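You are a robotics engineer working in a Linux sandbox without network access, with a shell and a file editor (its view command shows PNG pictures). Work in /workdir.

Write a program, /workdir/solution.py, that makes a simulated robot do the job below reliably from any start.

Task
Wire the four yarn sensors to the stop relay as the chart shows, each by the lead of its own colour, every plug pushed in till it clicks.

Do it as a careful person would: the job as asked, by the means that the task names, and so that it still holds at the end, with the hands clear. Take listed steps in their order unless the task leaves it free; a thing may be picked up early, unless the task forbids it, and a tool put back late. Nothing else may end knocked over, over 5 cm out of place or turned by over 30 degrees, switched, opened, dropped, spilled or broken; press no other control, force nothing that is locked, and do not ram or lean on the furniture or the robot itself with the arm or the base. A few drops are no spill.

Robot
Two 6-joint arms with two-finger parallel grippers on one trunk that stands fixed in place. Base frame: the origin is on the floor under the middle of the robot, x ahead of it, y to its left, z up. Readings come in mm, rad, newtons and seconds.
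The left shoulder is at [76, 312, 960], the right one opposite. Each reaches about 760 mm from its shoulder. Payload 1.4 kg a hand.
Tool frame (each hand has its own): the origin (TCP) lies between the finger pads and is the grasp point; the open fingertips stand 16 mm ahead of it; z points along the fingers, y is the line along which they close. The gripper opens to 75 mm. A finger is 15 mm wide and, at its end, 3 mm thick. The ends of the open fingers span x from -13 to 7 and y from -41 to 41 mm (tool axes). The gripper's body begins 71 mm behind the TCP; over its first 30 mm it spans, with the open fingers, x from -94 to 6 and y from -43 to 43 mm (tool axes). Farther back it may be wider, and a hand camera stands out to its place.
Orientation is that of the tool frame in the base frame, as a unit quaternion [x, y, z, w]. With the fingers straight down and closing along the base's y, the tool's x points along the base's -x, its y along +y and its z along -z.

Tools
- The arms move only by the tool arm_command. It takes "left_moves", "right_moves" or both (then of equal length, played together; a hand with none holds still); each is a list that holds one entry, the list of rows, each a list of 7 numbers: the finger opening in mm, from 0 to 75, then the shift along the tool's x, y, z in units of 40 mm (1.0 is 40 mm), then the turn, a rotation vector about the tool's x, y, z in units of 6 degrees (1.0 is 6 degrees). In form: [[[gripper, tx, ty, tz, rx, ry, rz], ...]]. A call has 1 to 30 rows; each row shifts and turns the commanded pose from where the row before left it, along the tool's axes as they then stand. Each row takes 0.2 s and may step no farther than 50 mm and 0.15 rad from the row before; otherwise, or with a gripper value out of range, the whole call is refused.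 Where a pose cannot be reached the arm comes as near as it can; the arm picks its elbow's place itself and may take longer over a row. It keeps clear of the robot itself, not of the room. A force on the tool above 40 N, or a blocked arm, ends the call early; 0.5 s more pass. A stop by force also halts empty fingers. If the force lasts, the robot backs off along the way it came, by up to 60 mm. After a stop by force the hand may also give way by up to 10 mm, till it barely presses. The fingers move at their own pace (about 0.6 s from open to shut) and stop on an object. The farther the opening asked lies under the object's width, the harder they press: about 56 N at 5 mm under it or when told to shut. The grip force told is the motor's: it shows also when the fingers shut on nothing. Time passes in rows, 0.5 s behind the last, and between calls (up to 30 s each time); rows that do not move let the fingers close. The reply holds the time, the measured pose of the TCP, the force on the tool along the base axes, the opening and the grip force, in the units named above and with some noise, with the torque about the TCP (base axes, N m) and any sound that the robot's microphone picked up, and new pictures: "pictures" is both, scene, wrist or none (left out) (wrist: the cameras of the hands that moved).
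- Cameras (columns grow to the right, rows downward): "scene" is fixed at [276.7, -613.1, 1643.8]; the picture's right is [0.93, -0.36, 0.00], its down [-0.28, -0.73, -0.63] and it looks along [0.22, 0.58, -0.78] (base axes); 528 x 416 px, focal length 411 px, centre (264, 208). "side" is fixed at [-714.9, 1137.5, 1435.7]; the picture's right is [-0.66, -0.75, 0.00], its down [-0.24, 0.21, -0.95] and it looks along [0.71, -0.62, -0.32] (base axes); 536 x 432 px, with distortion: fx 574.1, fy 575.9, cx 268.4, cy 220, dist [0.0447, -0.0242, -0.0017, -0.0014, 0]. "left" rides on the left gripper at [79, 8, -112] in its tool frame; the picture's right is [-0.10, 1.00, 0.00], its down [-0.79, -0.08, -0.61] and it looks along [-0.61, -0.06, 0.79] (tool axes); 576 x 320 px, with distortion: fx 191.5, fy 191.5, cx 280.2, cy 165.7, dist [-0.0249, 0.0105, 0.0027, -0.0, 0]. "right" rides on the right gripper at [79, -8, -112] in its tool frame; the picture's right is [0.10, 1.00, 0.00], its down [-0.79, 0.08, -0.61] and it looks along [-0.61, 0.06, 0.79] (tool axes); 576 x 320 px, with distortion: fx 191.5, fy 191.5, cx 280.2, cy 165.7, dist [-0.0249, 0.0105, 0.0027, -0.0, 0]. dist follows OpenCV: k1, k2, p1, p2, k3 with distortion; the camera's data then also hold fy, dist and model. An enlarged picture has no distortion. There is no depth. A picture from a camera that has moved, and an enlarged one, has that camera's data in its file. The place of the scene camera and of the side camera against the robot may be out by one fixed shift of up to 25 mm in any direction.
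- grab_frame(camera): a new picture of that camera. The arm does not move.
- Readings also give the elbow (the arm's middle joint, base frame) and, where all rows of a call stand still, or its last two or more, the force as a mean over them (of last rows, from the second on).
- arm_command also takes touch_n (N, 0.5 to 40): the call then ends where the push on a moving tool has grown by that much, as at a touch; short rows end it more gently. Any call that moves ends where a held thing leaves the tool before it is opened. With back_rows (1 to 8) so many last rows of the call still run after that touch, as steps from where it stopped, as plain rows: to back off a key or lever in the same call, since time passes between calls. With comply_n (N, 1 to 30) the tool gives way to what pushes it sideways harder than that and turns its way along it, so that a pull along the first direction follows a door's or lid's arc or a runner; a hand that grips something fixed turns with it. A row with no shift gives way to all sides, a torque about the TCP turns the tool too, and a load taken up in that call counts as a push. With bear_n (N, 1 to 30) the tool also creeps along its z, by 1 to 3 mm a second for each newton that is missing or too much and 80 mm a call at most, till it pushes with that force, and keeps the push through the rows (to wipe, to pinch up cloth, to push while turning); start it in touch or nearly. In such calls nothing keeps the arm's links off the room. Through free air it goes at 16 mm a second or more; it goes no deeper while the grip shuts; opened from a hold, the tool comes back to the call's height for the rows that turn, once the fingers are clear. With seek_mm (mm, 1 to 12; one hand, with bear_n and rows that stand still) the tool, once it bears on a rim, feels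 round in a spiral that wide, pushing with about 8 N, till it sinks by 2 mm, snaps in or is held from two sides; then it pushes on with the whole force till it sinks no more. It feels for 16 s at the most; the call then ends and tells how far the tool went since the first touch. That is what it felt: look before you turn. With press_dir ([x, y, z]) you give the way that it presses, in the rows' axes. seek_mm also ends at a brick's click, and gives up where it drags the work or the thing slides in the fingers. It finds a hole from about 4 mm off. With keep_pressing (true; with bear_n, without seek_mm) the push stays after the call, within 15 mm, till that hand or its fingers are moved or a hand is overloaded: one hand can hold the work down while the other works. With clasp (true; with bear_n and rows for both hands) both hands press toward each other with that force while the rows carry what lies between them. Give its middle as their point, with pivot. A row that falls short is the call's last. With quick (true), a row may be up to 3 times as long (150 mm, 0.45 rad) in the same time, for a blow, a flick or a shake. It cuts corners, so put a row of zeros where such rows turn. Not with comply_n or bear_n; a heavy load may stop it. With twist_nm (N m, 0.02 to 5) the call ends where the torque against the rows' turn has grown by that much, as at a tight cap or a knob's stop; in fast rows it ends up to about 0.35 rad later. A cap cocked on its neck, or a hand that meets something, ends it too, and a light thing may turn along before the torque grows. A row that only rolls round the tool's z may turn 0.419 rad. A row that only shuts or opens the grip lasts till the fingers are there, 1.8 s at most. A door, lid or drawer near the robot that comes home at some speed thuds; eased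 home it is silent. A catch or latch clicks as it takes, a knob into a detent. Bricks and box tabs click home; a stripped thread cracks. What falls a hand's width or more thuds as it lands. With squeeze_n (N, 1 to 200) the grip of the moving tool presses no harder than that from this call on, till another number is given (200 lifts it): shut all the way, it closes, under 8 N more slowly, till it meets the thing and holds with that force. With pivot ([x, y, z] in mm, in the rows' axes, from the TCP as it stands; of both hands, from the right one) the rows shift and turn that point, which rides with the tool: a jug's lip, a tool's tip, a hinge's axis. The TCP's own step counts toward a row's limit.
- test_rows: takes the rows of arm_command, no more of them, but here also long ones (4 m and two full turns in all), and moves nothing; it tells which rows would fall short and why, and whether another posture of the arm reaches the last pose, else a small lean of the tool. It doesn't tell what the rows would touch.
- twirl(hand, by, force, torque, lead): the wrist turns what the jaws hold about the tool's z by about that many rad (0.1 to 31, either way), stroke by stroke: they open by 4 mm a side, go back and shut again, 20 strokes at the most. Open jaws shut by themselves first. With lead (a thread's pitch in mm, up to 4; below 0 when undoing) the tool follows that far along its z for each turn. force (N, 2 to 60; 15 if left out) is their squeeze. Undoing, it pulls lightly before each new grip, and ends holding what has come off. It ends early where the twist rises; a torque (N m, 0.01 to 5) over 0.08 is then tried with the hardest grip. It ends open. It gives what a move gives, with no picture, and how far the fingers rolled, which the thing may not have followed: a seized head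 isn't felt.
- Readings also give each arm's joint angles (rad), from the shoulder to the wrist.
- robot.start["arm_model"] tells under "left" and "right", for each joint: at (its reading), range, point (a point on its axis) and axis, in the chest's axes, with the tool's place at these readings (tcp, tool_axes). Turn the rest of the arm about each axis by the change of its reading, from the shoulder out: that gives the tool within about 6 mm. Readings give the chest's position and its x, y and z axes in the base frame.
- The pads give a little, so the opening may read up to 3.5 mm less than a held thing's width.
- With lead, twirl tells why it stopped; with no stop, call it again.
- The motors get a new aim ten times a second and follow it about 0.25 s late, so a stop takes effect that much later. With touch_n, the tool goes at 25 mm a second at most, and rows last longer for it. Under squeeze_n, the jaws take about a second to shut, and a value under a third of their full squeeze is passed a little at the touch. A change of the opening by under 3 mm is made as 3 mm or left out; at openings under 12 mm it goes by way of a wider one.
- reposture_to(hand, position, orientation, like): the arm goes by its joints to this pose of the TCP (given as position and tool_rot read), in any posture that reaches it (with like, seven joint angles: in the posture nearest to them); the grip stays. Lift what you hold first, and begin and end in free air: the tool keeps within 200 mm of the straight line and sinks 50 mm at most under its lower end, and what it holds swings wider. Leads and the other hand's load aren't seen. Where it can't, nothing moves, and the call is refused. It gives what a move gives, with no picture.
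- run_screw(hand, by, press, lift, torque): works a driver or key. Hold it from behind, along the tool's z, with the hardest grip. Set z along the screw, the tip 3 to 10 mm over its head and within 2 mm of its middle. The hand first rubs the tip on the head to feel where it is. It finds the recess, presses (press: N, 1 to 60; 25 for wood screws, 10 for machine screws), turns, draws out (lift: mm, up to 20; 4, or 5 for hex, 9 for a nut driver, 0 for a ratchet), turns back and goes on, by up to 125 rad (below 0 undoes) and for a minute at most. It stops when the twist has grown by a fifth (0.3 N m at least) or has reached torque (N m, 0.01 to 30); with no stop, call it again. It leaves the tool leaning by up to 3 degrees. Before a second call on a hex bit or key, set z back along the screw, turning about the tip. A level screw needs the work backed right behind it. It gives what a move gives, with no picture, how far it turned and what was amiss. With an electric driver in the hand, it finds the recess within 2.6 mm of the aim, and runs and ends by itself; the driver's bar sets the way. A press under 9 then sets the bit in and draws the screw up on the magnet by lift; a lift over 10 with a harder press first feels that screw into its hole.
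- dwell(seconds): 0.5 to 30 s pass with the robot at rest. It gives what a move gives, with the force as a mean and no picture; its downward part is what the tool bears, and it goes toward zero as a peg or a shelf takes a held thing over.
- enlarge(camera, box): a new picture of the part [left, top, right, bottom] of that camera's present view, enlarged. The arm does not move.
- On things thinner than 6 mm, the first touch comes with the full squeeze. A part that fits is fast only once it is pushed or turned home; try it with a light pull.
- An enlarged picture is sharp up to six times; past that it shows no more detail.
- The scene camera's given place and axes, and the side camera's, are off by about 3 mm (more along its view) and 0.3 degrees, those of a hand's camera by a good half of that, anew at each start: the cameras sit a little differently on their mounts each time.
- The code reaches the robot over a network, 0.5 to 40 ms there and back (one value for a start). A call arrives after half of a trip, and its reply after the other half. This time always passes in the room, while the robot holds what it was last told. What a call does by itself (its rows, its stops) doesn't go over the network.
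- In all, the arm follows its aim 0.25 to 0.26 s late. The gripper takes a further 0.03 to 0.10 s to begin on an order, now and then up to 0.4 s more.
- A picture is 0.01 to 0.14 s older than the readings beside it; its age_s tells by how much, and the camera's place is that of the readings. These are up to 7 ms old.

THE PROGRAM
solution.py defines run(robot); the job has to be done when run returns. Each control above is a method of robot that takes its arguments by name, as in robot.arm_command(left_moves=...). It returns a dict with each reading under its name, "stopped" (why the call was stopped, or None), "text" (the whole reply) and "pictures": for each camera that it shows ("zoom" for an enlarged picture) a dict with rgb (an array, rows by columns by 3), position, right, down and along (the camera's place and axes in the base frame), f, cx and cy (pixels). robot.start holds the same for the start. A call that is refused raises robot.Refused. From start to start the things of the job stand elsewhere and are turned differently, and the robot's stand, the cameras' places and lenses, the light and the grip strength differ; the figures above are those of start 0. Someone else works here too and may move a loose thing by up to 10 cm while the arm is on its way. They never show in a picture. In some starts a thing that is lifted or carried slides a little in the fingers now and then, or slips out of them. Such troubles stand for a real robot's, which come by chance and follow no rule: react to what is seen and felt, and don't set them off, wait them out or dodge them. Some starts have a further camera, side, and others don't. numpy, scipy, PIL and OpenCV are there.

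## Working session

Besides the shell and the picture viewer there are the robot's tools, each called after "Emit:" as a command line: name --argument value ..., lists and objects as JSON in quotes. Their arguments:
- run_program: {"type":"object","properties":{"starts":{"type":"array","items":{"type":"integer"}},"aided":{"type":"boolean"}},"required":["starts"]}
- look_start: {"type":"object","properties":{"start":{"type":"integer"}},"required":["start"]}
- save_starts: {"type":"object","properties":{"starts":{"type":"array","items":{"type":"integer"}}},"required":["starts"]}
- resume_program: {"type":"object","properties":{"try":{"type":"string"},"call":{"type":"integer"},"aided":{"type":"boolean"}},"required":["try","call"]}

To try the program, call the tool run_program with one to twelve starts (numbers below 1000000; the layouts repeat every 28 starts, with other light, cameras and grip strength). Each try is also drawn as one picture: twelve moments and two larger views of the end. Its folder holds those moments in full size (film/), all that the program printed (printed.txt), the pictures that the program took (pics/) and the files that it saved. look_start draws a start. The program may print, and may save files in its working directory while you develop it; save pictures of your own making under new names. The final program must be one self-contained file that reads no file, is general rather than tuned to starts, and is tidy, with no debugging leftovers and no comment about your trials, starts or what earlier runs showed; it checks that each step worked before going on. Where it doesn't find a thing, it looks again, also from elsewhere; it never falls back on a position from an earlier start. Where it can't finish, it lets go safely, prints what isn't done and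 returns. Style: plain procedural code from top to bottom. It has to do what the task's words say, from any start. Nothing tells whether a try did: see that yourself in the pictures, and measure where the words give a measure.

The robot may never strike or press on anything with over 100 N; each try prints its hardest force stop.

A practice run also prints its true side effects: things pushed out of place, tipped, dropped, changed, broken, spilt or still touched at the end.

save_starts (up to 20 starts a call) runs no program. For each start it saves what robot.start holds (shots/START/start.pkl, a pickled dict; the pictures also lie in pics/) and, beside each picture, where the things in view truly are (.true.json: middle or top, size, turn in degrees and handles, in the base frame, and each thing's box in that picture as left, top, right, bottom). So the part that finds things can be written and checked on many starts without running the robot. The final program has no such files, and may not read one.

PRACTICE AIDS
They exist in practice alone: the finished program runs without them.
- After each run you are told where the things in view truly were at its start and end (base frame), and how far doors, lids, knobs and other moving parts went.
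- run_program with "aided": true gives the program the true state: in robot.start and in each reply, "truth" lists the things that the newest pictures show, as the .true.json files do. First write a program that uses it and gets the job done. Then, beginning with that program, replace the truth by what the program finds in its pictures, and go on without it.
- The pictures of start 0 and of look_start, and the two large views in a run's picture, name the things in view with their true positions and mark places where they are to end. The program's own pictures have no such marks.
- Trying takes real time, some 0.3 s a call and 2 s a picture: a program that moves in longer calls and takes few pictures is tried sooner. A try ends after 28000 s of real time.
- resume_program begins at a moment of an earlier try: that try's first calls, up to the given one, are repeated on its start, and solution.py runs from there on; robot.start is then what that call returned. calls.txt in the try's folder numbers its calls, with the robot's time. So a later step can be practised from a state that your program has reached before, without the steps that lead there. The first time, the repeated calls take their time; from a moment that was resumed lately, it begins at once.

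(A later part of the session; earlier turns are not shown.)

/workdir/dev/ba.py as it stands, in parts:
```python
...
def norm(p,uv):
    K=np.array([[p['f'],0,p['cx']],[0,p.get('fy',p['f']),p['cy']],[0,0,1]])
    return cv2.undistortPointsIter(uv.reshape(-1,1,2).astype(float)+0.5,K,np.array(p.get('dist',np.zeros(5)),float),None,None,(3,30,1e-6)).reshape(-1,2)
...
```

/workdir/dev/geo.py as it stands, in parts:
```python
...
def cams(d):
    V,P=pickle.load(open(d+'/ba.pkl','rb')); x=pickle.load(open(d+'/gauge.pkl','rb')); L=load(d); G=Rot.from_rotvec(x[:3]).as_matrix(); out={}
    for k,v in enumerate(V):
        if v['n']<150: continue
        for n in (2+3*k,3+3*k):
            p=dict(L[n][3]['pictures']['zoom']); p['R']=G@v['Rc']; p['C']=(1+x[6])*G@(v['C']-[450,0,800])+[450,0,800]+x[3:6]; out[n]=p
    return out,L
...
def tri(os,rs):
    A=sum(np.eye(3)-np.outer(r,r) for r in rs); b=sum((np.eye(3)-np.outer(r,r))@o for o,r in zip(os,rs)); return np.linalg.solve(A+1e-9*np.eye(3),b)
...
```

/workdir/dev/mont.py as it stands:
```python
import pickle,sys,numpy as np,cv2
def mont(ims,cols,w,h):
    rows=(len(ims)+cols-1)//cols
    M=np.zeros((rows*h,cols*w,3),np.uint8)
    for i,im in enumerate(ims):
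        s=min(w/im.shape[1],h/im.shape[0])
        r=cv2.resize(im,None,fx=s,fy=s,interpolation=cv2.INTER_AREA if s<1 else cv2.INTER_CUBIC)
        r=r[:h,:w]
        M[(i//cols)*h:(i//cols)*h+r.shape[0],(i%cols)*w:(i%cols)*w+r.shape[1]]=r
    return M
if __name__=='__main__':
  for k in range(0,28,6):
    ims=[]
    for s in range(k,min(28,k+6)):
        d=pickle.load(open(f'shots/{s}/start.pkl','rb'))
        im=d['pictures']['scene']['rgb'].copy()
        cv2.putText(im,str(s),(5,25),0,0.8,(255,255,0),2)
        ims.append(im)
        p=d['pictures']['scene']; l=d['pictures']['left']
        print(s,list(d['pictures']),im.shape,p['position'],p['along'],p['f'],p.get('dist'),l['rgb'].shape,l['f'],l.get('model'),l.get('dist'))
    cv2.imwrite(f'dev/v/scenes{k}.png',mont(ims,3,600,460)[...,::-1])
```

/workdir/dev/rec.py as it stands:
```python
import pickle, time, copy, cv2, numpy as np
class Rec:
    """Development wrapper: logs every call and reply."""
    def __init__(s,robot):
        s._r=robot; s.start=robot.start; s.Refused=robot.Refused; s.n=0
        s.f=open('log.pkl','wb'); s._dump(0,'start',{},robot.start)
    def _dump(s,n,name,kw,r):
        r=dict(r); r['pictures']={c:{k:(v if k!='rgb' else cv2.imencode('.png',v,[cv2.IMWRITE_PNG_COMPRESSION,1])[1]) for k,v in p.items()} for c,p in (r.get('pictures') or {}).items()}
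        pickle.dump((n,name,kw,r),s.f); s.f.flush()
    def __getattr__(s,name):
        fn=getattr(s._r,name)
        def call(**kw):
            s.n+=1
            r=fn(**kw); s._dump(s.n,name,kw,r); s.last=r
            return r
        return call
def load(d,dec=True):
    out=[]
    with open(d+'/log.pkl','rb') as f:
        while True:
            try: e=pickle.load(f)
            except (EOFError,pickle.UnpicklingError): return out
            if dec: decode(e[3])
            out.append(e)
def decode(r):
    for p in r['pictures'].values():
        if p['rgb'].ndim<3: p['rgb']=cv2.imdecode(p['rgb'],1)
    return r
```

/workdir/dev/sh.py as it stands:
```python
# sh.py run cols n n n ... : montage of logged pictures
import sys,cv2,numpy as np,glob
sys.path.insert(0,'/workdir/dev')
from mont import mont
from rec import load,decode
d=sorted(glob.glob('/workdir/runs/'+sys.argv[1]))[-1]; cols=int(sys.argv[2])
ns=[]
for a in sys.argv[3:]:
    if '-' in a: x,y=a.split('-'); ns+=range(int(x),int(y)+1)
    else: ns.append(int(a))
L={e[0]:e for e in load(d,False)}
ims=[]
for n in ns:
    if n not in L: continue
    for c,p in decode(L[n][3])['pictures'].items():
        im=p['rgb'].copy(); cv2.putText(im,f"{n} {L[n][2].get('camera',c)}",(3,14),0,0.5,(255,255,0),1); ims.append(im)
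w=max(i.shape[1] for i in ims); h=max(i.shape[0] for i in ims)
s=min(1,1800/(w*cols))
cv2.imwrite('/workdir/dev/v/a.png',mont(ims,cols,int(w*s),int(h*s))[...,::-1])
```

View /workdir/dev/v/a.png

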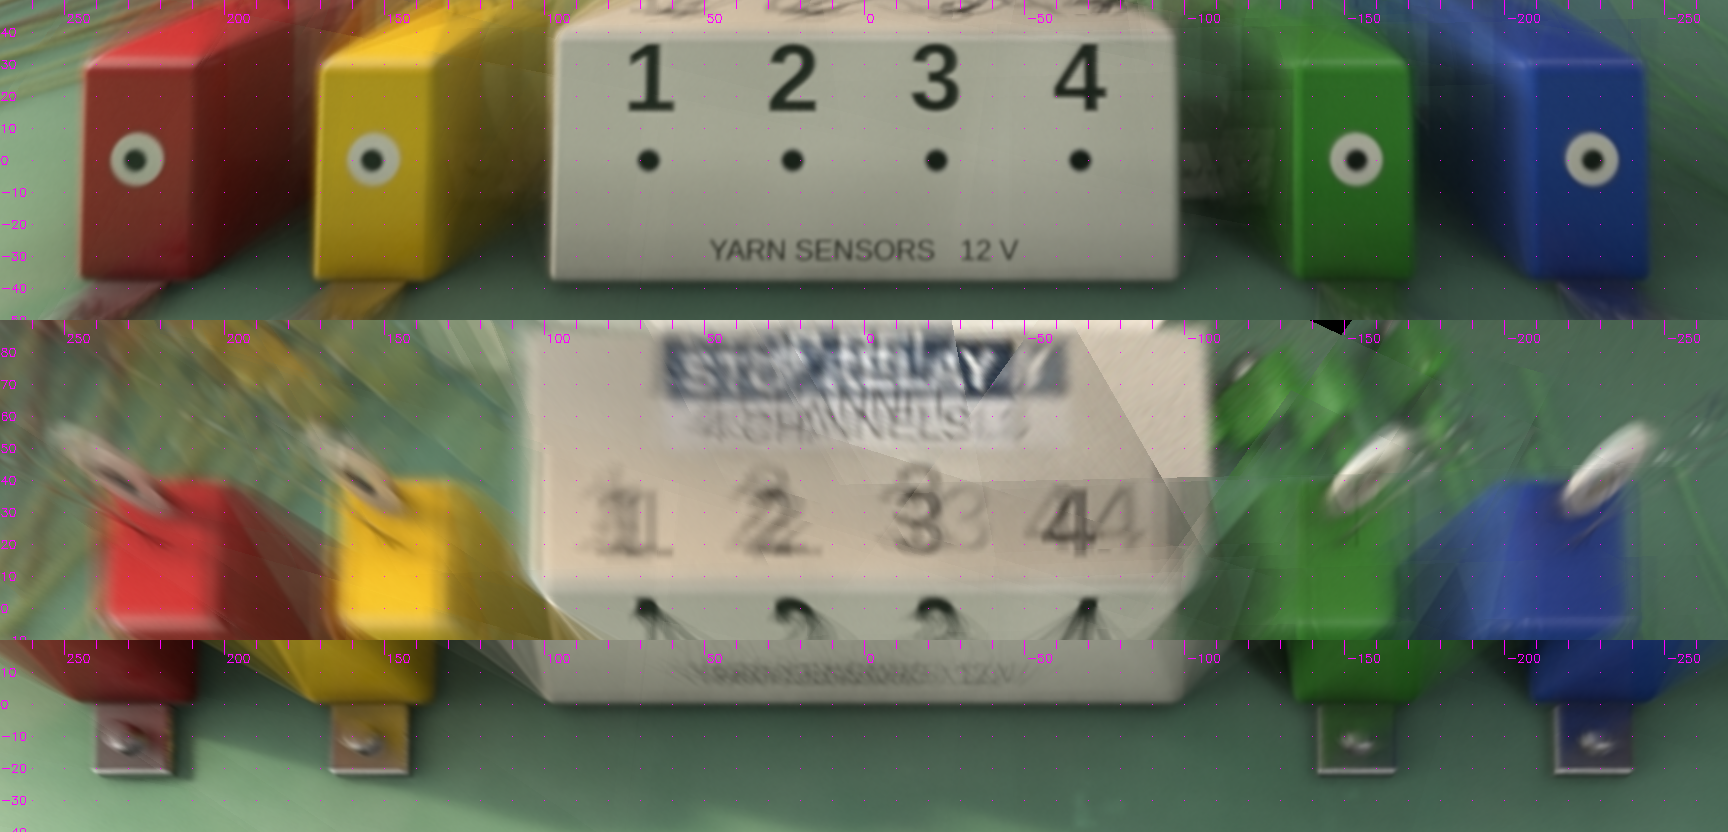

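```bash
cd /workdir; mkdir -p dev/parts; cat > dev/parts/10_head.py <<'EOF'
"""Wire the four yarn sensors to the stop relay as the chart shows.

Lengths are in mm.  A pose is a 4 x 4 matrix in the base frame.
"""
import itertools
from types import SimpleNamespace

import cv2
import numpy as np
from scipy import ndimage
from scipy.optimize import least_squares
from scipy.spatial.transform import Rotation

COLOURS = ("red", "yellow", "green", "blue")
SIDE = {"left": 1, "right": -1}
TABLE_Z = 740.0

# The row of sensors and relay: origin amid the sockets, x into them, y to the left, z up.
SOCKET_HEIGHT = 39.0
SENSOR_Y = {"red": 228.0, "yellow": 154.0, "green": -154.0, "blue": -228.0}
CHANNEL_Y = {1: 67.5, 2: 22.5, 3: -22.5, 4: -67.5}
HOLE_AREA = 38.0
# Dark marks on its front (holes, then numerals): y, z, area.
MARKS = np.array([[y, 0.0, HOLE_AREA] for y in (*CHANNEL_Y.values(), *SENSOR_Y.values())]
                 + [[66.8, 24.3, 135.0], [22.3, 25.0, 165.0], [-23.3, 25.6, 165.0], [-68.0, 25.2, 165.0]])
EOF
cat > dev/parts/20_geom.py <<'EOF'


# ---------------------------------------------------------------- geometry

def pose_of(position=(0, 0, 0), turn=(0, 0, 0)):
    """The pose with this position and rotation vector."""
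    pose = np.eye(4)
    pose[:3, :3] = cv2.Rodrigues(np.array(turn, float))[0]
    pose[:3, 3] = position
    return pose


def level_pose(position, yaw):
    return pose_of(position, (0, 0, yaw))


def hand_pose(position, yaw, tilt):
    """A tool pose with the fingers down, then tilted forward by `tilt` degrees toward `yaw`."""
    return level_pose(position, yaw) @ pose_of(turn=(0, np.radians(180 - tilt), 0))


def place(pose, points):
    return np.asarray(points, float) @ pose[:3, :3].T + pose[:3, 3]


def local(pose, points):
    return (np.asarray(points, float) - pose[:3, 3]) @ pose[:3, :3]


def turn_of(pose):
    return Rotation.from_matrix(pose[:3, :3]).as_rotvec()


def yaw_of(pose):
    return np.arctan2(-pose[0, 1], pose[1, 1])


def between(start, end, share):
    """The pose this share of the straight way from start to end."""
    step = np.linalg.inv(start) @ end
    return start @ pose_of(share * step[:3, 3], share * turn_of(step))


def forward(arm, angles):
    """The tool's pose at these joint angles, with the joints' axes and points."""
    model, link = arm.model, arm.chest
    axes, points = [], []
    for axis, point, turn in zip(model["axis"], model["point"], angles - model["at"]):
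        axes.append(link[:3, :3] @ axis)
        points.append(place(link, point))
        joint = pose_of(turn=np.multiply(axis, turn))
        joint[:3, 3] = point - joint[:3, :3] @ point
        link = link @ joint
    tool = pose_of(model["tcp"], turn_of(np.transpose(model["tool_axes"])))
    return link @ tool, np.array(axes), np.array(points)


def inverse(arm, pose):
    """Joint angles that put the tool at this pose, or None if it is out of easy reach."""
    angles = np.array(arm.model["at"])
    low, high = np.transpose(arm.model["range"])
    spare = np.array([0.05, 0.05, 0.0, 0.25, 0.05, 0.05, 0.08])
    for _ in range(25):
        now, axes, points = forward(arm, angles)
        miss = np.r_[pose[:3, 3] - now[:3, 3], 200 * turn_of(pose @ np.linalg.inv(now))]
        if np.linalg.norm(miss) < 0.3:
            return angles
        slope = np.r_[np.cross(axes, now[:3, 3] - points).T, 200 * axes.T]
        step = np.linalg.solve(slope.T @ slope + 25 * np.eye(7), slope.T @ miss)
        angles = np.clip(angles + step / max(1, abs(step).max() / 0.5), low + spare, high - spare)
    return None


def hidden_error(arm, angles):
    """The motion that takes the tool from where the motors read it to where it truly is."""
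    return forward(arm, angles + arm.offsets)[0] @ np.linalg.inv(forward(arm, angles)[0])
EOF
cat > dev/parts/30_move.py <<'EOF'


# ---------------------------------------------------------------- moving

def new_arm(robot, name):
    start = robot.start
    arm = SimpleNamespace(
        robot=robot, name=name, side=SIDE[name], model=start["arm_model"][name],
        chest=pose_of(start["chest position"], turn_of(np.transpose(start["chest axes"]))),
        offsets=np.zeros(7), camera_shift=np.zeros(3), opening=75.0)
    take_reading(arm, start)
    arm.lens = start["pictures"][name]
    arm.camera = np.linalg.inv(arm.read) @ given_pose(arm.lens)
    return arm


def take_reading(arm, reply):
    arm.read = pose_of(reply[arm.name + "_position"],
                       Rotation.from_quat(reply[arm.name + "_tool_rot"]).as_rotvec())
    arm.angles = np.array(reply[arm.name + "_joint angles"])
    arm.width = reply[arm.name + "_grip_width"]
    arm.force = np.array(reply[arm.name + "_wrist_force"])


def tool_pose(arm):
    return hidden_error(arm, arm.angles) @ arm.read


def shift(arm, step, pace=30.0, rest=0, **options):
    """Move the tool by `step`, a pose in its own axes, at `pace` mm a row; gives the reply."""
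    count = np.ceil(max(np.linalg.norm(step[:3, 3]) / pace, np.linalg.norm(turn_of(step)) / 0.13, 1))
    poses = [between(np.eye(4), step, s) for s in np.linspace(0, 1, min(int(count), 30 - rest) + 1)]
    rows = []
    for before, after in zip(poses, poses[1:]):
        row = np.linalg.inv(before) @ after
        rows.append(np.r_[arm.opening, row[:3, 3] / 40, np.degrees(turn_of(row)) / 6].tolist())
    rows += [[float(arm.opening)] + [0.0] * 6] * rest
    reply = arm.robot.arm_command(**{arm.name + "_moves": [rows]}, **options)
    take_reading(arm, reply)
    return reply


def move(arm, pose, **options):
    """Move the tool straight to a true pose; gives the reply."""
    angles = inverse(arm, pose)
    aim = np.linalg.inv(hidden_error(arm, arm.angles if angles is None else angles - arm.offsets)) @ pose
    return shift(arm, np.linalg.inv(arm.read) @ aim, **options)


def settle(arm, pose, within=1.0, tries=4):
    """Work against the joints' friction till the tool is this near the pose."""
    for _ in range(tries):
        if np.linalg.norm(tool_pose(arm)[:3, 3] - pose[:3, 3]) < within:
            return
        move(arm, pose, pace=8)


def set_fingers(arm, opening):
    arm.opening = opening
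    return shift(arm, np.eye(4), rest=2)
EOF
cat > dev/parts/40_see.py <<'EOF'


# ---------------------------------------------------------------- pictures

def given_pose(picture):
    axes = np.transpose([picture["right"], picture["down"], picture["along"]])
    return pose_of(picture["position"], turn_of(axes))


def view_of(picture, pose):
    return SimpleNamespace(rgb=picture["rgb"], pose=pose, f=picture["f"],
                           centre=np.array([picture["cx"], picture["cy"]]) - 0.5)


def camera_pose(arm, angles, given):
    return hidden_error(arm, angles) @ given @ pose_of(arm.camera_shift)


def project(view, points):
    seen = local(view.pose, points)
    return view.f * seen[..., :2] / np.maximum(seen[..., 2:], 1.0) + view.centre


def sample(image, pixels):
    """The image at a grid of pixel positions; black outside it."""
    pixels = np.clip(pixels, -9, 9999).astype(np.float32)
    return cv2.remap(image, pixels[..., 0], pixels[..., 1], cv2.INTER_LINEAR)


def enlarged(arm, box):
    picture = arm.robot.enlarge(camera=arm.name, box=[int(round(b)) for b in box])["pictures"]["zoom"]
    view = view_of(picture, camera_pose(arm, arm.angles, given_pose(picture)))
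    view.angles, view.given = arm.angles, given_pose(picture)
    return view


def look_at(arm, points, least_zoom=1.0):
    """Enlarged views of the hand's camera that between them cover these points."""
    size = np.array(arm.lens["rgb"].shape[1::-1])
    whole = view_of(arm.lens, camera_pose(arm, arm.angles, arm.read @ arm.camera))
    pixels = np.clip(project(whole, points), 0, size)
    low, high = pixels.min(0), pixels.max(0)
    half = size / np.clip(min(size / (high - low + 1)), least_zoom, 6.0) / 2
    middles = []
    for first, last, reach, limit in zip(low, high, half, size):
        count = 1 + int(np.ceil(max(last - first - 2 * reach, 0) / (1.6 * reach)))
        spread = np.linspace(first + reach, last - reach, count) if count > 1 else [(first + last) / 2]
        middles.append(np.clip(spread, reach, limit - reach))
    return [enlarged(arm, np.r_[middle - half, middle + half]) for middle in itertools.product(*middles)]


def corners(low, high):
    return np.array(list(itertools.product(*zip(low, high))), float)


def colourfulness(rgb, colour):
    """How purely each pixel has this colour: about 0.7 on a plug, under 0.25 on the bench."""
    r, g, b = np.moveaxis(np.asarray(rgb, np.float32), -1, 0)
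    excess = {"red": lambda: r - np.maximum(g, b) - np.maximum(g - b, 0),
              "yellow": lambda: np.minimum(r, g) - b,
              "green": lambda: g - np.maximum(r, b),
              "blue": lambda: b - np.maximum(r, g)}[colour]()
    return excess / (np.maximum(np.maximum(r, g), b) + 8)
EOF
cat > dev/parts/50_row.py <<'EOF'


# ---------------------------------------------------------------- the sensors and the relay

def rough_row(view):
    """The row's pose from the colours of its four sensors, and how well they were seen."""
    x, y, yaw = np.meshgrid(np.arange(380, 640, 4.0), np.arange(-200, 201, 4.0), np.radians(np.arange(-24, 25)))
    score = 0
    for colour, along in SENSOR_Y.items():
        image = cv2.GaussianBlur(np.clip(colourfulness(view.rgb, colour) * 5 - 1.25, 0, 1), (0, 0), 1.0)
        for depth, aside in corners((10, along - 10), (38, along + 10)):
            top = np.stack([x + depth * np.cos(yaw) - aside * np.sin(yaw),
                            y + depth * np.sin(yaw) + aside * np.cos(yaw), np.full(x.shape, TABLE_Z + 70)], -1)
            for drop in (0, 45):
                score = score + sample(image, project(view, top - (0, 0, drop)).reshape(len(x), -1, 2)) / 32
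    best = score.reshape(x.shape) > score.max() - 0.02
    return level_pose((x[best].mean(), y[best].mean(), TABLE_Z + SOCKET_HEIGHT), yaw[best].mean()), score.max()


def dark_spots(view, row):
    """Dark spots on a light ground in the plane of the row's front: y, z, area, roundness."""
    scale = 3
    y, z = np.meshgrid(np.arange(-300, 300, 1 / scale), np.arange(-70, 90, 1 / scale))
    pixels = project(view, place(row, np.dstack([0 * y, y, z])))
    rgb = sample(cv2.GaussianBlur(view.rgb.astype(np.float32), (0, 0), 0.7), pixels)
    grey = rgb.min(2)
    ground = cv2.morphologyEx(grey, cv2.MORPH_CLOSE, cv2.getStructuringElement(cv2.MORPH_ELLIPSE, (37, 37)))
    labels, _ = ndimage.label((grey < 0.6 * ground) & (ground > 30))
    spots = []
    for number, box in enumerate(ndimage.find_objects(labels), 1):
        inside = labels[box] == number
        area = inside.sum() / scale ** 2
        if 20 < area < 260 and np.percentile(rgb[box][inside].max(1) / ground[box][inside], 70) < 0.65:
            spot = np.array([y[box][inside], z[box][inside]])
            spots.append([*spot.mean(1), area, area / (2 * np.pi * spot.var(1).sum())])
    return np.reshape(spots, (-1, 4))


def pair_marks(spots, slack):
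    """Index pairs (spot, mark) under the best turn, stretch and shift (up to `slack`) of the spots."""
    found, marks = spots[:, 0] + 1j * spots[:, 1], MARKS[:, 0] + 1j * MARKS[:, 1]
    alike = (abs(np.log(spots[:, 2:3] / MARKS[:, 2])) < 0.3 + slack / 300) \
        & ((spots[:, 3:] > 0.93) == (MARKS[:, 2] == HOLE_AREA))
    options = np.argwhere(alike & (abs(found[:, None] - marks) < slack))
    best, best_score = np.zeros((0, 2), int), 0
    for (a, m), (b, n) in itertools.combinations(options, 2):
        if a == b or m == n:
            continue
        stretch = (marks[n] - marks[m]) / (found[b] - found[a])
        if abs(stretch - 1) < 0.03 + slack / 350:
            miss = abs(((found - found[a]) * stretch + marks[m])[:, None] - marks)
            near = alike & (miss < 2 + slack / 20)
            score = (1 - miss[near] / 12).sum() - abs(stretch - 1)
            if score > best_score:
                best, best_score = np.argwhere(near), score
    return best


def sight_marks(views, row, slack):
    """Sightings (view, marks in the row's frame, their pixels) for each view that shows some."""
    sightings = []
    for view in views:
        spots = dark_spots(view, row)
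        spot, mark = pair_marks(spots, slack).T
        if len(spot):
            pixels = project(view, place(row, np.insert(spots[spot, :2], 0, 0, axis=1)))
            sightings.append((view, np.insert(MARKS[mark, :2], 0, 0, axis=1), pixels))
    return sightings


def sighting_misses(sightings, row):
    """How far the marks lie from where they were seen, in units of a sighting's usual error."""
    misses = []
    for view, marks, pixels in sightings:
        points = place(row, marks)
        usual = 0.2 + np.where(marks[:, 2:] == 0, 0.08, 0.2) * view.f / local(view.pose, points)[:, 2:]
        misses.append((project(view, points) - pixels) / usual)
    return np.concatenate(misses).ravel()


def fit_row(sightings, row, slack):
    """The row's pose as these sightings show it."""
    middle = pose_of(np.concatenate([marks for _, marks, _ in sightings]).mean(0))
    spread = np.repeat([slack / 3, slack / 1000], 3)

    def moved(change):
        return row @ middle @ pose_of(*(change * spread).reshape(2, 3)) @ np.linalg.inv(middle)

    fit = least_squares(lambda change: np.r_[sighting_misses(sightings, moved(change)), change],
                        np.zeros(6), loss="soft_l1")
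    return moved(fit.x)


def study_row(arm, row):
    """Sightings of the row's marks from where the hand is; none unless the whole relay is seen."""
    first = sight_marks(look_at(arm, place(row, corners((0, -140, -40), (0, 140, 70)))), row, 70)
    if not first or len(first[0][1]) < 7:
        return []
    seen = fit_row(first, row, 70)
    return first + sight_marks(look_at(arm, place(seen, corners((0, -245, -12), (0, 245, 40))), 2.6), seen, 15)


def calibrate(arms, row):
    """Find the row's true pose and each arm's joint offsets from several looks at the relay."""
    sightings = {}
    for arm in arms:
        home, sightings[arm.name], looks = tool_pose(arm), [], 0
        for back, aside, up, yaw, tilt in ((70, 130, 130, -20, 25), (90, 20, 90, 0, 35), (45, 30, 140, 15, 20),
                                           (110, 60, 150, 0, 35), (80, -20, 130, 0, 35)):
            move(arm, row @ hand_pose((-back, arm.side * aside, up), arm.side * np.radians(yaw), tilt), rest=2)
            found = study_row(arm, row)
            sightings[arm.name] += found
            looks += bool(found)
            if looks == 3:
                break
        move(arm, home)
        if not looks:
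            return None
    spread = np.r_[np.radians([0.7, 0.8, 0, 0.8, 1.5, 1.5, 3.0]), 1.2, 1.2, 1.8]

    def apply(change):
        for arm, values in zip(arms, change[3:].reshape(len(arms), -1) * spread):
            arm.offsets, arm.camera_shift = values[:7], values[7:]
            for view, _, _ in sightings[arm.name]:
                view.pose = camera_pose(arm, view.angles, view.given)
        return row @ level_pose((30 * change[0], 30 * change[1], 0), 0.05 * change[2])

    every = sum(sightings.values(), [])
    change = np.zeros(3 + len(spread) * len(arms))
    for loss in ("linear", "soft_l1"):
        change = least_squares(lambda c: np.r_[sighting_misses(every, apply(c)) / 3, c], change, loss=loss).x
    return apply(change)
EOF
cat > dev/build.sh <<'EOF'
#!/bin/bash
# concatenates the parts into dev/core.py
cd /workdir; cat dev/parts/*.py > dev/core.py
EOF
chmod +x dev/build.sh; dev/build.sh
cat > dev/t1.py <<'EOF'
from geo import cams,pickle,np
from core import *
import time
for s in range(28):
    d=pickle.load(open(f'shots/{s}/start.pkl','rb')); p=d['pictures']['scene']; t=time.time()
    r,sc=rough_row(view_of(p,given_pose(p))); print(s,r[:3,3],round(np.degrees(yaw_of(r)),1),round(sc,2),round(time.time()-t,1))
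A={}
for d in ('runs/006_start20','runs/006_start14','runs/006_start21'):
    Cs,L=cams(d); c,F=pickle.load(open(d+'/row.pkl','rb')); row=np.eye(4); row[:3,:3]=F.T; row[:3,3]=c
    for n,p in Cs.items():
        T=np.eye(4);T[:3,:3]=p['R'];T[:3,3]=p['C']; sp=dark_spots(view_of(p,T),row)
        for a,b in pair_marks(sp,15): A.setdefault(b,[]).append(sp[a])
for b in sorted(A): print(b,len(A[b]),np.median(A[b],0),np.std(A[b],0))
EOF
python3 dev/t1.py
```

```text
0 [500.57  56.29 779.  ] 1.1 0.73 0.8
1 [501. -35. 779.] 1.0 0.92 0.7
2 [488.2 -58.  779. ] -0.6 0.85 0.9
3 [494.4 -23.6 779. ] 0.2 0.69 0.9
4 [506.67 -73.33 779.  ] -0.3 0.78 1.0
5 [489.78   0.89 779.  ] 0.1 0.85 0.8
6 [476.  44. 779.] -1.0 0.73 0.9
7 [494.  84. 779.] -0.1 0.72 0.9
8 [490.55   2.55 779.  ] -0.7 0.79 0.9
9 [484.36 -21.82 779.  ] -1.4 0.75 0.9
10 [ 492.31 -116.31  779.  ] -0.1 0.67 0.9
11 [503.  28. 779.] -0.2 0.7 1.0
12 [498.67  -3.56 779.  ] -0.5 0.7 0.9
13 [484.  56. 779.] -0.0 0.76 1.0
14 [478.   1. 779.] 0.2 0.95 1.0
15 [492.  -6. 779.] -0.0 0.68 1.0
16 [478.67  11.2  779.  ] 2.2 0.61 1.0
17 [488. -14. 779.] -0.0 0.75 0.9
18 [480.  -4. 779.] 0.9 0.83 1.0
19 [495.   -50.33 779.  ] 0.1 0.89 0.9
20 [492.   52.5 779. ] -0.1 0.67 0.9
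21 [483.  54. 779.] -0.2 0.98 0.9
22 [500.    47.71 779.  ] 0.2 0.66 0.9
23 [488.55 -11.82 779.  ] 0.3 0.46 0.8
24 [491.5 -52.5 779. ] 0.2 0.85 0.8
25 [484.62   3.38 779.  ] -1.2 0.76 0.9
26 [495.43  13.71 779.  ] 1.3 0.82 0.8
27 [484.  -43.2 779. ] 0.6 0.74 0.8
0 51 [67.4  -0.03 34.33  1.  ] [0.07 0.05 2.31 0.  ]
1 50 [22.46 -0.01 34.33  1.  ] [0.02 0.04 1.93 0.  ]
2 50 [-22.48  -0.03  34.72   1.  ] [0.04 0.04 2.11 0.  ]
3 49 [-67.39  -0.01  34.67   1.  ] [0.07 0.04 2.31 0.  ]
4 35 [227.83  -0.    33.78   1.  ] [0.15 0.06 2.46 0.  ]
5 45 [153.82  -0.01  34.     1.  ] [0.09 0.04 2.01 0.  ]
6 49 [-153.69    0.01   34.      1.  ] [0.13 0.05 2.49 0.  ]
7 42 [-227.51   -0.     34.72    1.  ] [0.19 0.05 2.46 0.  ]
8 49 [ 66.83  24.85 124.33   0.37] [0.56 0.25 8.09 0.02]
9 50 [ 22.3   25.41 147.28   0.38] [0.54 0.18 7.91 0.02]
10 48 [-23.19  25.84 147.06   0.41] [0.56 0.17 7.32 0.02]
11 49 [-68.03  25.64 152.     0.56] [0.57 0.19 7.97 0.02]
```

```bash
cd /workdir; cat > dev/t2.py <<'EOF'
from geo import cams,pickle,np,tri
from core import *
A={}
for d in ('runs/006_start20','runs/006_start14','runs/006_start21'):
    Cs,L=cams(d); c,F=pickle.load(open(d+'/row.pkl','rb')); row=np.eye(4); row[:3,:3]=F.T; row[:3,3]=c
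    for n,p in Cs.items():
        T=np.eye(4);T[:3,:3]=p['R'];T[:3,3]=p['C']; sp=dark_spots(view_of(p,T),row); o=local(row,p['C'])
        for a,b in pair_marks(sp,15):
            r=np.r_[0,sp[a,:2]]-o; A.setdefault(b,[]).append((o,r/np.linalg.norm(r)))
    V,P=pickle.load(open(d+'/ba.pkl','rb')); x=pickle.load(open(d+'/gauge.pkl','rb')); G=Rotation.from_rotvec(x[:3]).as_matrix()
    P=local(row,(1+x[6])*(P-[450,0,800])@G.T+[450,0,800]+x[3:6]); t=P[(P[:,0]<-30)&(abs(P[:,2]+40)<8)]; print('table',len(t),np.percentile(t[:,2],[25,50,75]))
    t=P[(P[:,0]>8)&(P[:,0]<70)&(abs(P[:,1])<90)&(abs(P[:,2]-40)<8)]; print('top',len(t),np.percentile(t[:,2],[25,50,75]))
    t=P[(abs(P[:,0])<4)&(abs(P[:,1])<60)&(abs(P[:,2]+28)<8)]; print('text',len(t),np.percentile(t[:,0],[25,50,75]))
for b in sorted(A): print(b,tri(*zip(*A[b])))
EOF
python3 dev/t2.py
```

```text
table 6 [-39.33 -39.3  -37.8 ]
top 98 [39.03 39.48 40.06]
text 231 [-0.25 -0.08  0.06]
table 7 [-39.2  -39.09 -36.86]
top 34 [39.42 39.84 40.18]
text 286 [-0.35 -0.22 -0.06]
table 9 [-38.92 -38.52 -37.71]
top 50 [38.96 39.82 40.04]
text 279 [-0.31 -0.13  0.06]
0 [-0.02 67.38 -0.01]
1 [ 0.01 22.46 -0.02]
2 [ -0.02 -22.48  -0.02]
3 [ -0.01 -67.38   0.  ]
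4 [ -0.04 227.72   0.03]
5 [ -0.03 153.78   0.02]
6 [  -0.04 -153.63    0.04]
7 [  -0.06 -227.36    0.05]
8 [ 0.98 67.45 24.13]
9 [ 0.93 22.62 24.71]
10 [  0.94 -23.04  25.12]
11 [  0.95 -68.19  24.89]
```

```bash
cd /workdir; python3 - <<'EOF'
import re
p='dev/parts/10_head.py'; s=open(p).read()
s=s[:s.index('HOLE_AREA')]+'''# Dark marks on its front: the eight holes, then the middles of the relay's four numerals.
MARKS = np.array([[0.0, y, 0.0] for y in (*CHANNEL_Y.values(), *SENSOR_Y.values())]
                 + [[0.95, 67.55, 24.15], [0.95, 22.65, 24.75], [0.95, -23.1, 25.15], [0.95, -68.3, 24.95]])
MARK_AREA = np.array([35.0] * 8 + [125.0, 147.0, 147.0, 152.0])
'''
s=s.replace('SOCKET_HEIGHT = 39.0','SOCKET_HEIGHT = 40.0'); open(p,'w').write(s)
p='dev/parts/50_row.py'; s=open(p).read()
s=s.replace('MARKS[:, 0] + 1j * MARKS[:, 1]','MARKS[:, 1] + 1j * MARKS[:, 2]').replace('/ MARKS[:, 2]))','/ MARK_AREA))').replace('(MARKS[:, 2] == HOLE_AREA)','(MARKS[:, 2] == 0)').replace('np.insert(MARKS[mark, :2], 0, 0, axis=1)','MARKS[mark]'); open(p,'w').write(s)
EOF
dev/build.sh
cat > solution.py <<'EOF'
import sys
sys.path.insert(0,'/workdir/dev')
from rec import Rec
from core import *
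np.set_printoptions(suppress=True,precision=2,linewidth=170)
def run(robot):
    robot=Rec(robot); s=robot.start
    arms=[new_arm(robot,n) for n in SIDE]
    p=s['pictures']['scene']; row,sc=rough_row(view_of(p,given_pose(p)))
    row=calibrate(arms,row); print('row',row[:3,3],np.degrees(yaw_of(row)))
    for a in arms: print(np.degrees(a.offsets),a.camera_shift)
    a=arms[0]
    print(robot.test_rows(left_moves=[[[75,1,0,0,0,0,0]]])['text'])
    t=[t for t in s['truth'] if t['name']=='yellow plug'][1]; yaw=np.radians(t['yaw']+90)
    P=level_pose(np.array(t['centre'])+[0,0,.5],yaw)
    G=hand_pose((-4,0,0),0,32)@pose_of((0,0,-10))
    a.opening=36
    def st(l,r=None): print(robot.n,l,tool_pose(a)[:3,3],a.force,a.width,r and (r['stopped'],r.get('sound')))
    move(a,pose_of((0,0,110))@P@G)
    for h in (40,20,0):
        T=pose_of((0,0,h))@P@G; move(a,T,pace=15); settle(a,T); st(T[:3,3])
        look_at(a,place(P,corners((-30,-20,-7),(30,20,7))))
    st('shut',set_fingers(a,0)); look_at(a,place(P,corners((-30,-20,-7),(30,20,7))))
    def tr(): print([(t['centre'],t['yaw'],t['tilt']) for t in robot.grab_frame(camera='scene')['truth'] if t['name']=='yellow plug'],(tool_pose(a)@np.linalg.inv(G))[:3,3])
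    move(a,pose_of((0,0,40))@P@G,pace=15); tr()
    move(a,row@pose_of((-90,300,30))@G,pace=20); tr()
    for x,z in ((-80,20),(-50,0),(-38,0)):
        T=row@pose_of((x,154,z))@G; move(a,T,pace=20); settle(a,T); st(T[:3,3]); tr()
        look_at(a,place(row,corners((x-30,140,-7),(0,168,z+7))))
        look_at(a,place(row,corners((0,10,-20),(0,250,40))))
    import pickle; pickle.dump((row,[(a.offsets,a.camera_shift) for a in arms]),open('cal.pkl','wb'))
EOF
```

```text
(no output)
```

Emit:
run_program --starts '[3]' --aided true

```text
start 3: the program ran to its end; ended at 62 s after 75 calls; force stops 0; side effects: none; picture: runs/007_start3/film.png
truly, at the start (base frame, mm): red lead middle [487.0, 491.0, 742.0]; red plug middle [624.0, 486.0, 746.0], turned -102.0 degrees; red plug middle [614.0, 441.0, 746.0], turned -102.0 degrees; yellow lead middle [419.0, 351.0, 742.0]; yellow plug middle [557.0, 356.0, 746.0], turned -97.0 degrees; yellow plug middle [551.0, 311.0, 746.0], turned -97.0 degrees; green lead middle [572.0, -355.0, 743.0]; green plug middle [673.0, -263.0, 746.0], turned -58.0 degrees; green plug middle [698.0, -302.0, 746.0], turned -58.0 degrees; blue lead middle [456.0, -380.0, 742.0]; blue plug middle [590.0, -402.0, 746.0], turned -109.0 degrees; blue plug middle [575.0, -446.0, 746.0], turned -101.0 degrees
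truly, at the end (base frame, mm): red lead middle [487.0, 491.0, 742.0]; red plug middle [624.0, 486.0, 746.0], turned -102.0 degrees; red plug middle [614.0, 441.0, 746.0], turned -102.0 degrees; yellow lead middle [421.0, 348.0, 742.0]; yellow plug middle [559.0, 352.0, 746.0], turned -100.0 degrees; yellow plug middle [551.0, 315.0, 746.0], turned -87.0 degrees; green lead middle [572.0, -355.0, 743.0]; green plug middle [673.0, -263.0, 746.0], turned -58.0 degrees; green plug middle [698.0, -302.0, 746.0], turned -58.0 degrees; blue lead middle [456.0, -380.0, 742.0]; blue plug middle [590.0, -402.0, 746.0], turned -109.0 degrees; blue plug middle [575.0, -446.0, 746.0], turned -101.0 degrees; wiring chart middle [800.0, 69.0, 873.0], turned -94.0 degrees
row [471.23 -15.2  780.  ] -3.1065194925586
[ 3.1  -0.43  0.    0.95 -0.54 -0.06 -3.18] [ 4.42 -2.   -3.72]
[ 0.46 -0.07  0.   -0.4   5.59  3.9   2.64] [-5.62 -2.7  -5.79]
every row is in reach
39 [541.77 312.13 794.98] [542.22 311.56 794.99] [-0.9  0.1  0.5] 36.0 None
45 [541.77 312.13 774.98] [540.47 311.97 773.94] [-2.3 -0.4  0.9] 36.0 None
51 [541.77 312.13 754.98] [548.26 311.77 764.75] [-8.  -0.3 21.6] 36.0 None
53 shut [552.39 323.89 765.03] [-7.7  1.3 17.8] 0.0 (None, None)
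[([559.0, 352.0, 746.0], -100.0, 90), ([554.0, 316.0, 746.0], -93.0, 90)] [529.6  300.54 745.79]
[([559.0, 352.0, 746.0], -100.0, 90), ([551.0, 315.0, 746.0], -87.0, 90)] [389.51 287.4  803.51]
60 [390.41 143.41 808.48] [389.58 143.51 808.58] [-0.4  0.8 -0.4] 0.0 None
[([559.0, 352.0, 746.0], -100.0, 90), ([551.0, 315.0, 746.0], -87.0, 90)] [398.87 143.04 800.1 ]
65 [420.37 141.78 788.48] [420.42 141.73 788.38] [-0.8  0.4  1.1] 0.0 None
[([559.0, 352.0, 746.0], -100.0, 90), ([551.0, 315.0, 746.0], -87.0, 90)] [429.67 141.19 779.87]
72 [432.35 141.13 788.48] [433.17 141.37 788.63] [0.6 0.2 0.4] 0.0 None
[([559.0, 352.0, 746.0], -100.0, 90), ([551.0, 315.0, 746.0], -87.0, 90)] [442.5  140.94 780.19]
```

```bash
cd /workdir; cat > dev/t3.py <<'EOF'
from geo import cams,pickle,np,tri,load
from core import *
import json,glob
for s in (14,21):
    L=load(f'runs/006_start{s}'); views=[view_of(L[n][3]['pictures']['zoom'],given_pose(L[n][3]['pictures']['zoom'])) for n in range(103,119)]
    T={tuple(t['centre']):t for f in glob.glob(f'shots/{s}/pics/*.true.json') for t in json.load(open(f))['things'] if 'plug' in t['name']}
    obs=[]
    for t in T.values():
        for v in views:
            m=cv2.morphologyEx((colourfulness(v.rgb,t['name'].split()[0])>0.33).astype(np.uint8),cv2.MORPH_OPEN,np.ones((11,11))); n,l,st,c=cv2.connectedComponentsWithStats(m)
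            for i in range(1,n):
                if np.linalg.norm(c[i]-project(v,t['centre']))<22 and st[i,4]<2500 and st[i,:2].min()>0 and st[i,0]+st[i,2]<528 and st[i,1]+st[i,3]<416: obs.append((v,np.array(t['centre'])+[0,0,.5],np.radians(t['yaw']+90),c[i]))
    p=L[0][3]['pictures']['scene']; row,_=rough_row(view_of(p,given_pose(p)))
    sg=sight_marks(views,row,30); print(len(obs),[len(x[1]) for x in sg]); base=views[0].pose
    def res(x):
        for v in views: v.pose=base@pose_of(x[:3],x[3:6])
        r=level_pose((x[6],x[7],740+39.5*x[9]),x[8])
        return np.r_[np.concatenate([(project(v,P+x[10]*np.array([np.cos(y),np.sin(y),0]))-c) for v,P,y,c in obs]),np.concatenate([project(v,place(r,m*x[9]))-px for v,m,px in sg]).ravel(),x[3:6]/0.005]
    r=least_squares(res,np.r_[np.zeros(6),row[:2,3],0,1,0],loss='soft_l1',x_scale='jac'); print(r.x,r.x[9],np.degrees(r.x[8]),np.std(r.fun))
EOF
python3 dev/t3.py; python3 dev/sh.py 007_start3 3 40 46 52 54 61 62
```

```text
7 [3, 5]
[  9.09   6.3   20.75   0.    -0.     0.   488.1   -0.5   -0.     1.    -0.81] 1.001643976550083 -0.038253000060196975 0.3763254409427834
8 [5, 3, 4]
[  3.97   0.88  14.87  -0.    -0.    -0.   489.67  49.64   0.     1.     0.6 ] 1.0010592478513647 0.15631612647480633 0.46722414343917923
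```

View /workdir/dev/v/a.png

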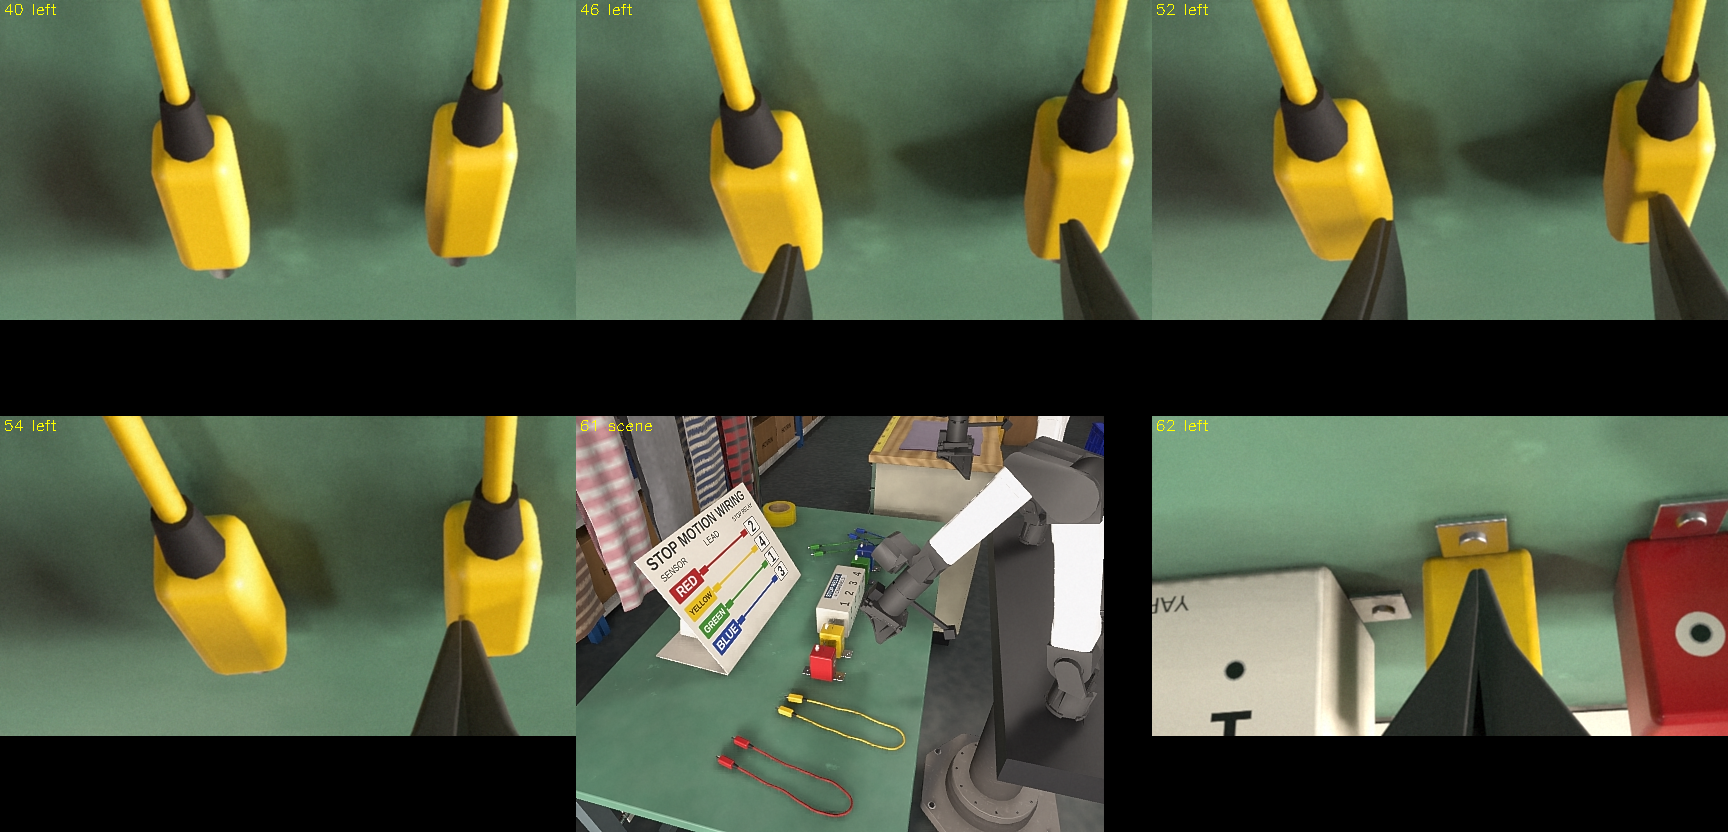

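```bash
cd /workdir; cat >> dev/rec.py <<'EOF'
class Replay:
    Refused=RuntimeError
    def __init__(s,d,at=0):
        s.L=load(d,False); s.start=decode(s.L[0][3]); s.n=at
    def __getattr__(s,name):
        def call(**kw):
            s.n+=1; e=s.L[s.n]; assert e[1]==name,(s.n,e[1],name)
            r=dict(e[3]); r['pictures']={k:dict(v) for k,v in r['pictures'].items()}
            return decode(r)
        return call
EOF
cat > dev/t4.py <<'EOF'
from rec import *
import core
from core import *
np.set_printoptions(suppress=True,precision=2,linewidth=170)
robot=Replay('runs/007_start3'); s=robot.start
arms=[new_arm(robot,n) for n in SIDE]
p=s['pictures']['scene']; row,sc=rough_row(view_of(p,given_pose(p)))
sr=core.study_row
def study(arm,row):
    f=sr(arm,row)
    if f:
        r=fit_row(f,row,70); E=level_pose((489,-24,780),0)@np.linalg.inv(r)
        print(arm.name,[len(x[1]) for x in f],np.std(sighting_misses(f,r)),(E@arm.read)[:3,3]-arm.read[:3,3],np.degrees(turn_of(E))@arm.read[:3,:3])
    else: print('none')
    return f
core.study_row=study
print(calibrate(arms,row))
EOF
python3 dev/t4.py
```

```text
left [10, 10, 11, 8, 7] 0.24753064237807398 [ -0.75 -22.42   0.77] [0.2  0.92 2.85]
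left [8, 7, 8, 6] 0.2660952219806578 [ -1.02 -22.57  -0.47] [-0.23  1.14  3.21]
left [9, 4, 9, 8] 0.491253912506991 [ -2.1  -25.83  -1.17] [-0.35  0.89  3.27]
right [10, 10, 10, 11, 11] 0.16976451869149745 [  2.57 -33.49  -1.51] [ 3.22  3.79 -0.94]
right [9, 6, 8] 0.2245905400550003 [  4.59 -35.89  -0.91] [ 4.48  1.08 -2.42]
right [9, 8, 8, 5] 0.5837970853519688 [  1.87 -31.72   0.19] [ 4.72  0.1  -2.31]
[[  1.     0.05   0.   471.23]
 [ -0.05   1.     0.   -15.2 ]
 [  0.     0.     1.   780.  ]
 [  0.     0.     0.     1.  ]]
```

```bash
cd /workdir; cat > solution.py <<'EOF'
import sys
sys.path.insert(0,'/workdir/dev')
from rec import Rec
from core import *
def run(robot):
    robot=Rec(robot); s=robot.start
    arms=[new_arm(robot,n) for n in SIDE]
    p=s['pictures']['scene']; sv=view_of(p,given_pose(p)); row,sc=rough_row(sv)
    for P in [place(row,(0,y,0)) for y in (-150,0,150)]+[t['centre'] for t in s['truth'] if 'plug' in t['name']][::2]:
        c=np.clip(project(sv,P),(66,52),(528-66,416-52)); robot.enlarge(camera='scene',box=[int(v) for v in (c[0]-66,c[1]-52,c[0]+66,c[1]+52)])
    for arm in arms:
        home=tool_pose(arm)
        for back,aside,up,yaw,tilt in ((60,280,140,-45,30),(70,130,130,-20,25),(80,130,100,0,35),(90,-40,90,0,35),(90,20,90,0,35),(45,30,140,15,20),(70,60,120,0,32)):
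            move(arm,row@hand_pose((-back,arm.side*aside,up),arm.side*np.radians(yaw),tilt),rest=2)
            look_at(arm,place(row,corners((0,-140,-40),(0,140,70))))
            look_at(arm,place(row,corners((0,-260,0),(0,260,20))),2.4)
        move(arm,hand_pose((450,arm.side*130,1060),0,45),rest=2,pictures='wrist')
        enlarged(arm,[120,0,456,187])
        for x,z,tilt in ((450,1080,25),(380,1050,0)):
            move(arm,hand_pose((x,arm.side*380,z),0,tilt),rest=2,pictures='wrist')
            for u in (80,210,340):
                for v in (0,70): enlarged(arm,[u,v,u+144,v+80])
        move(arm,home)
EOF
```

```text
(no output)
```

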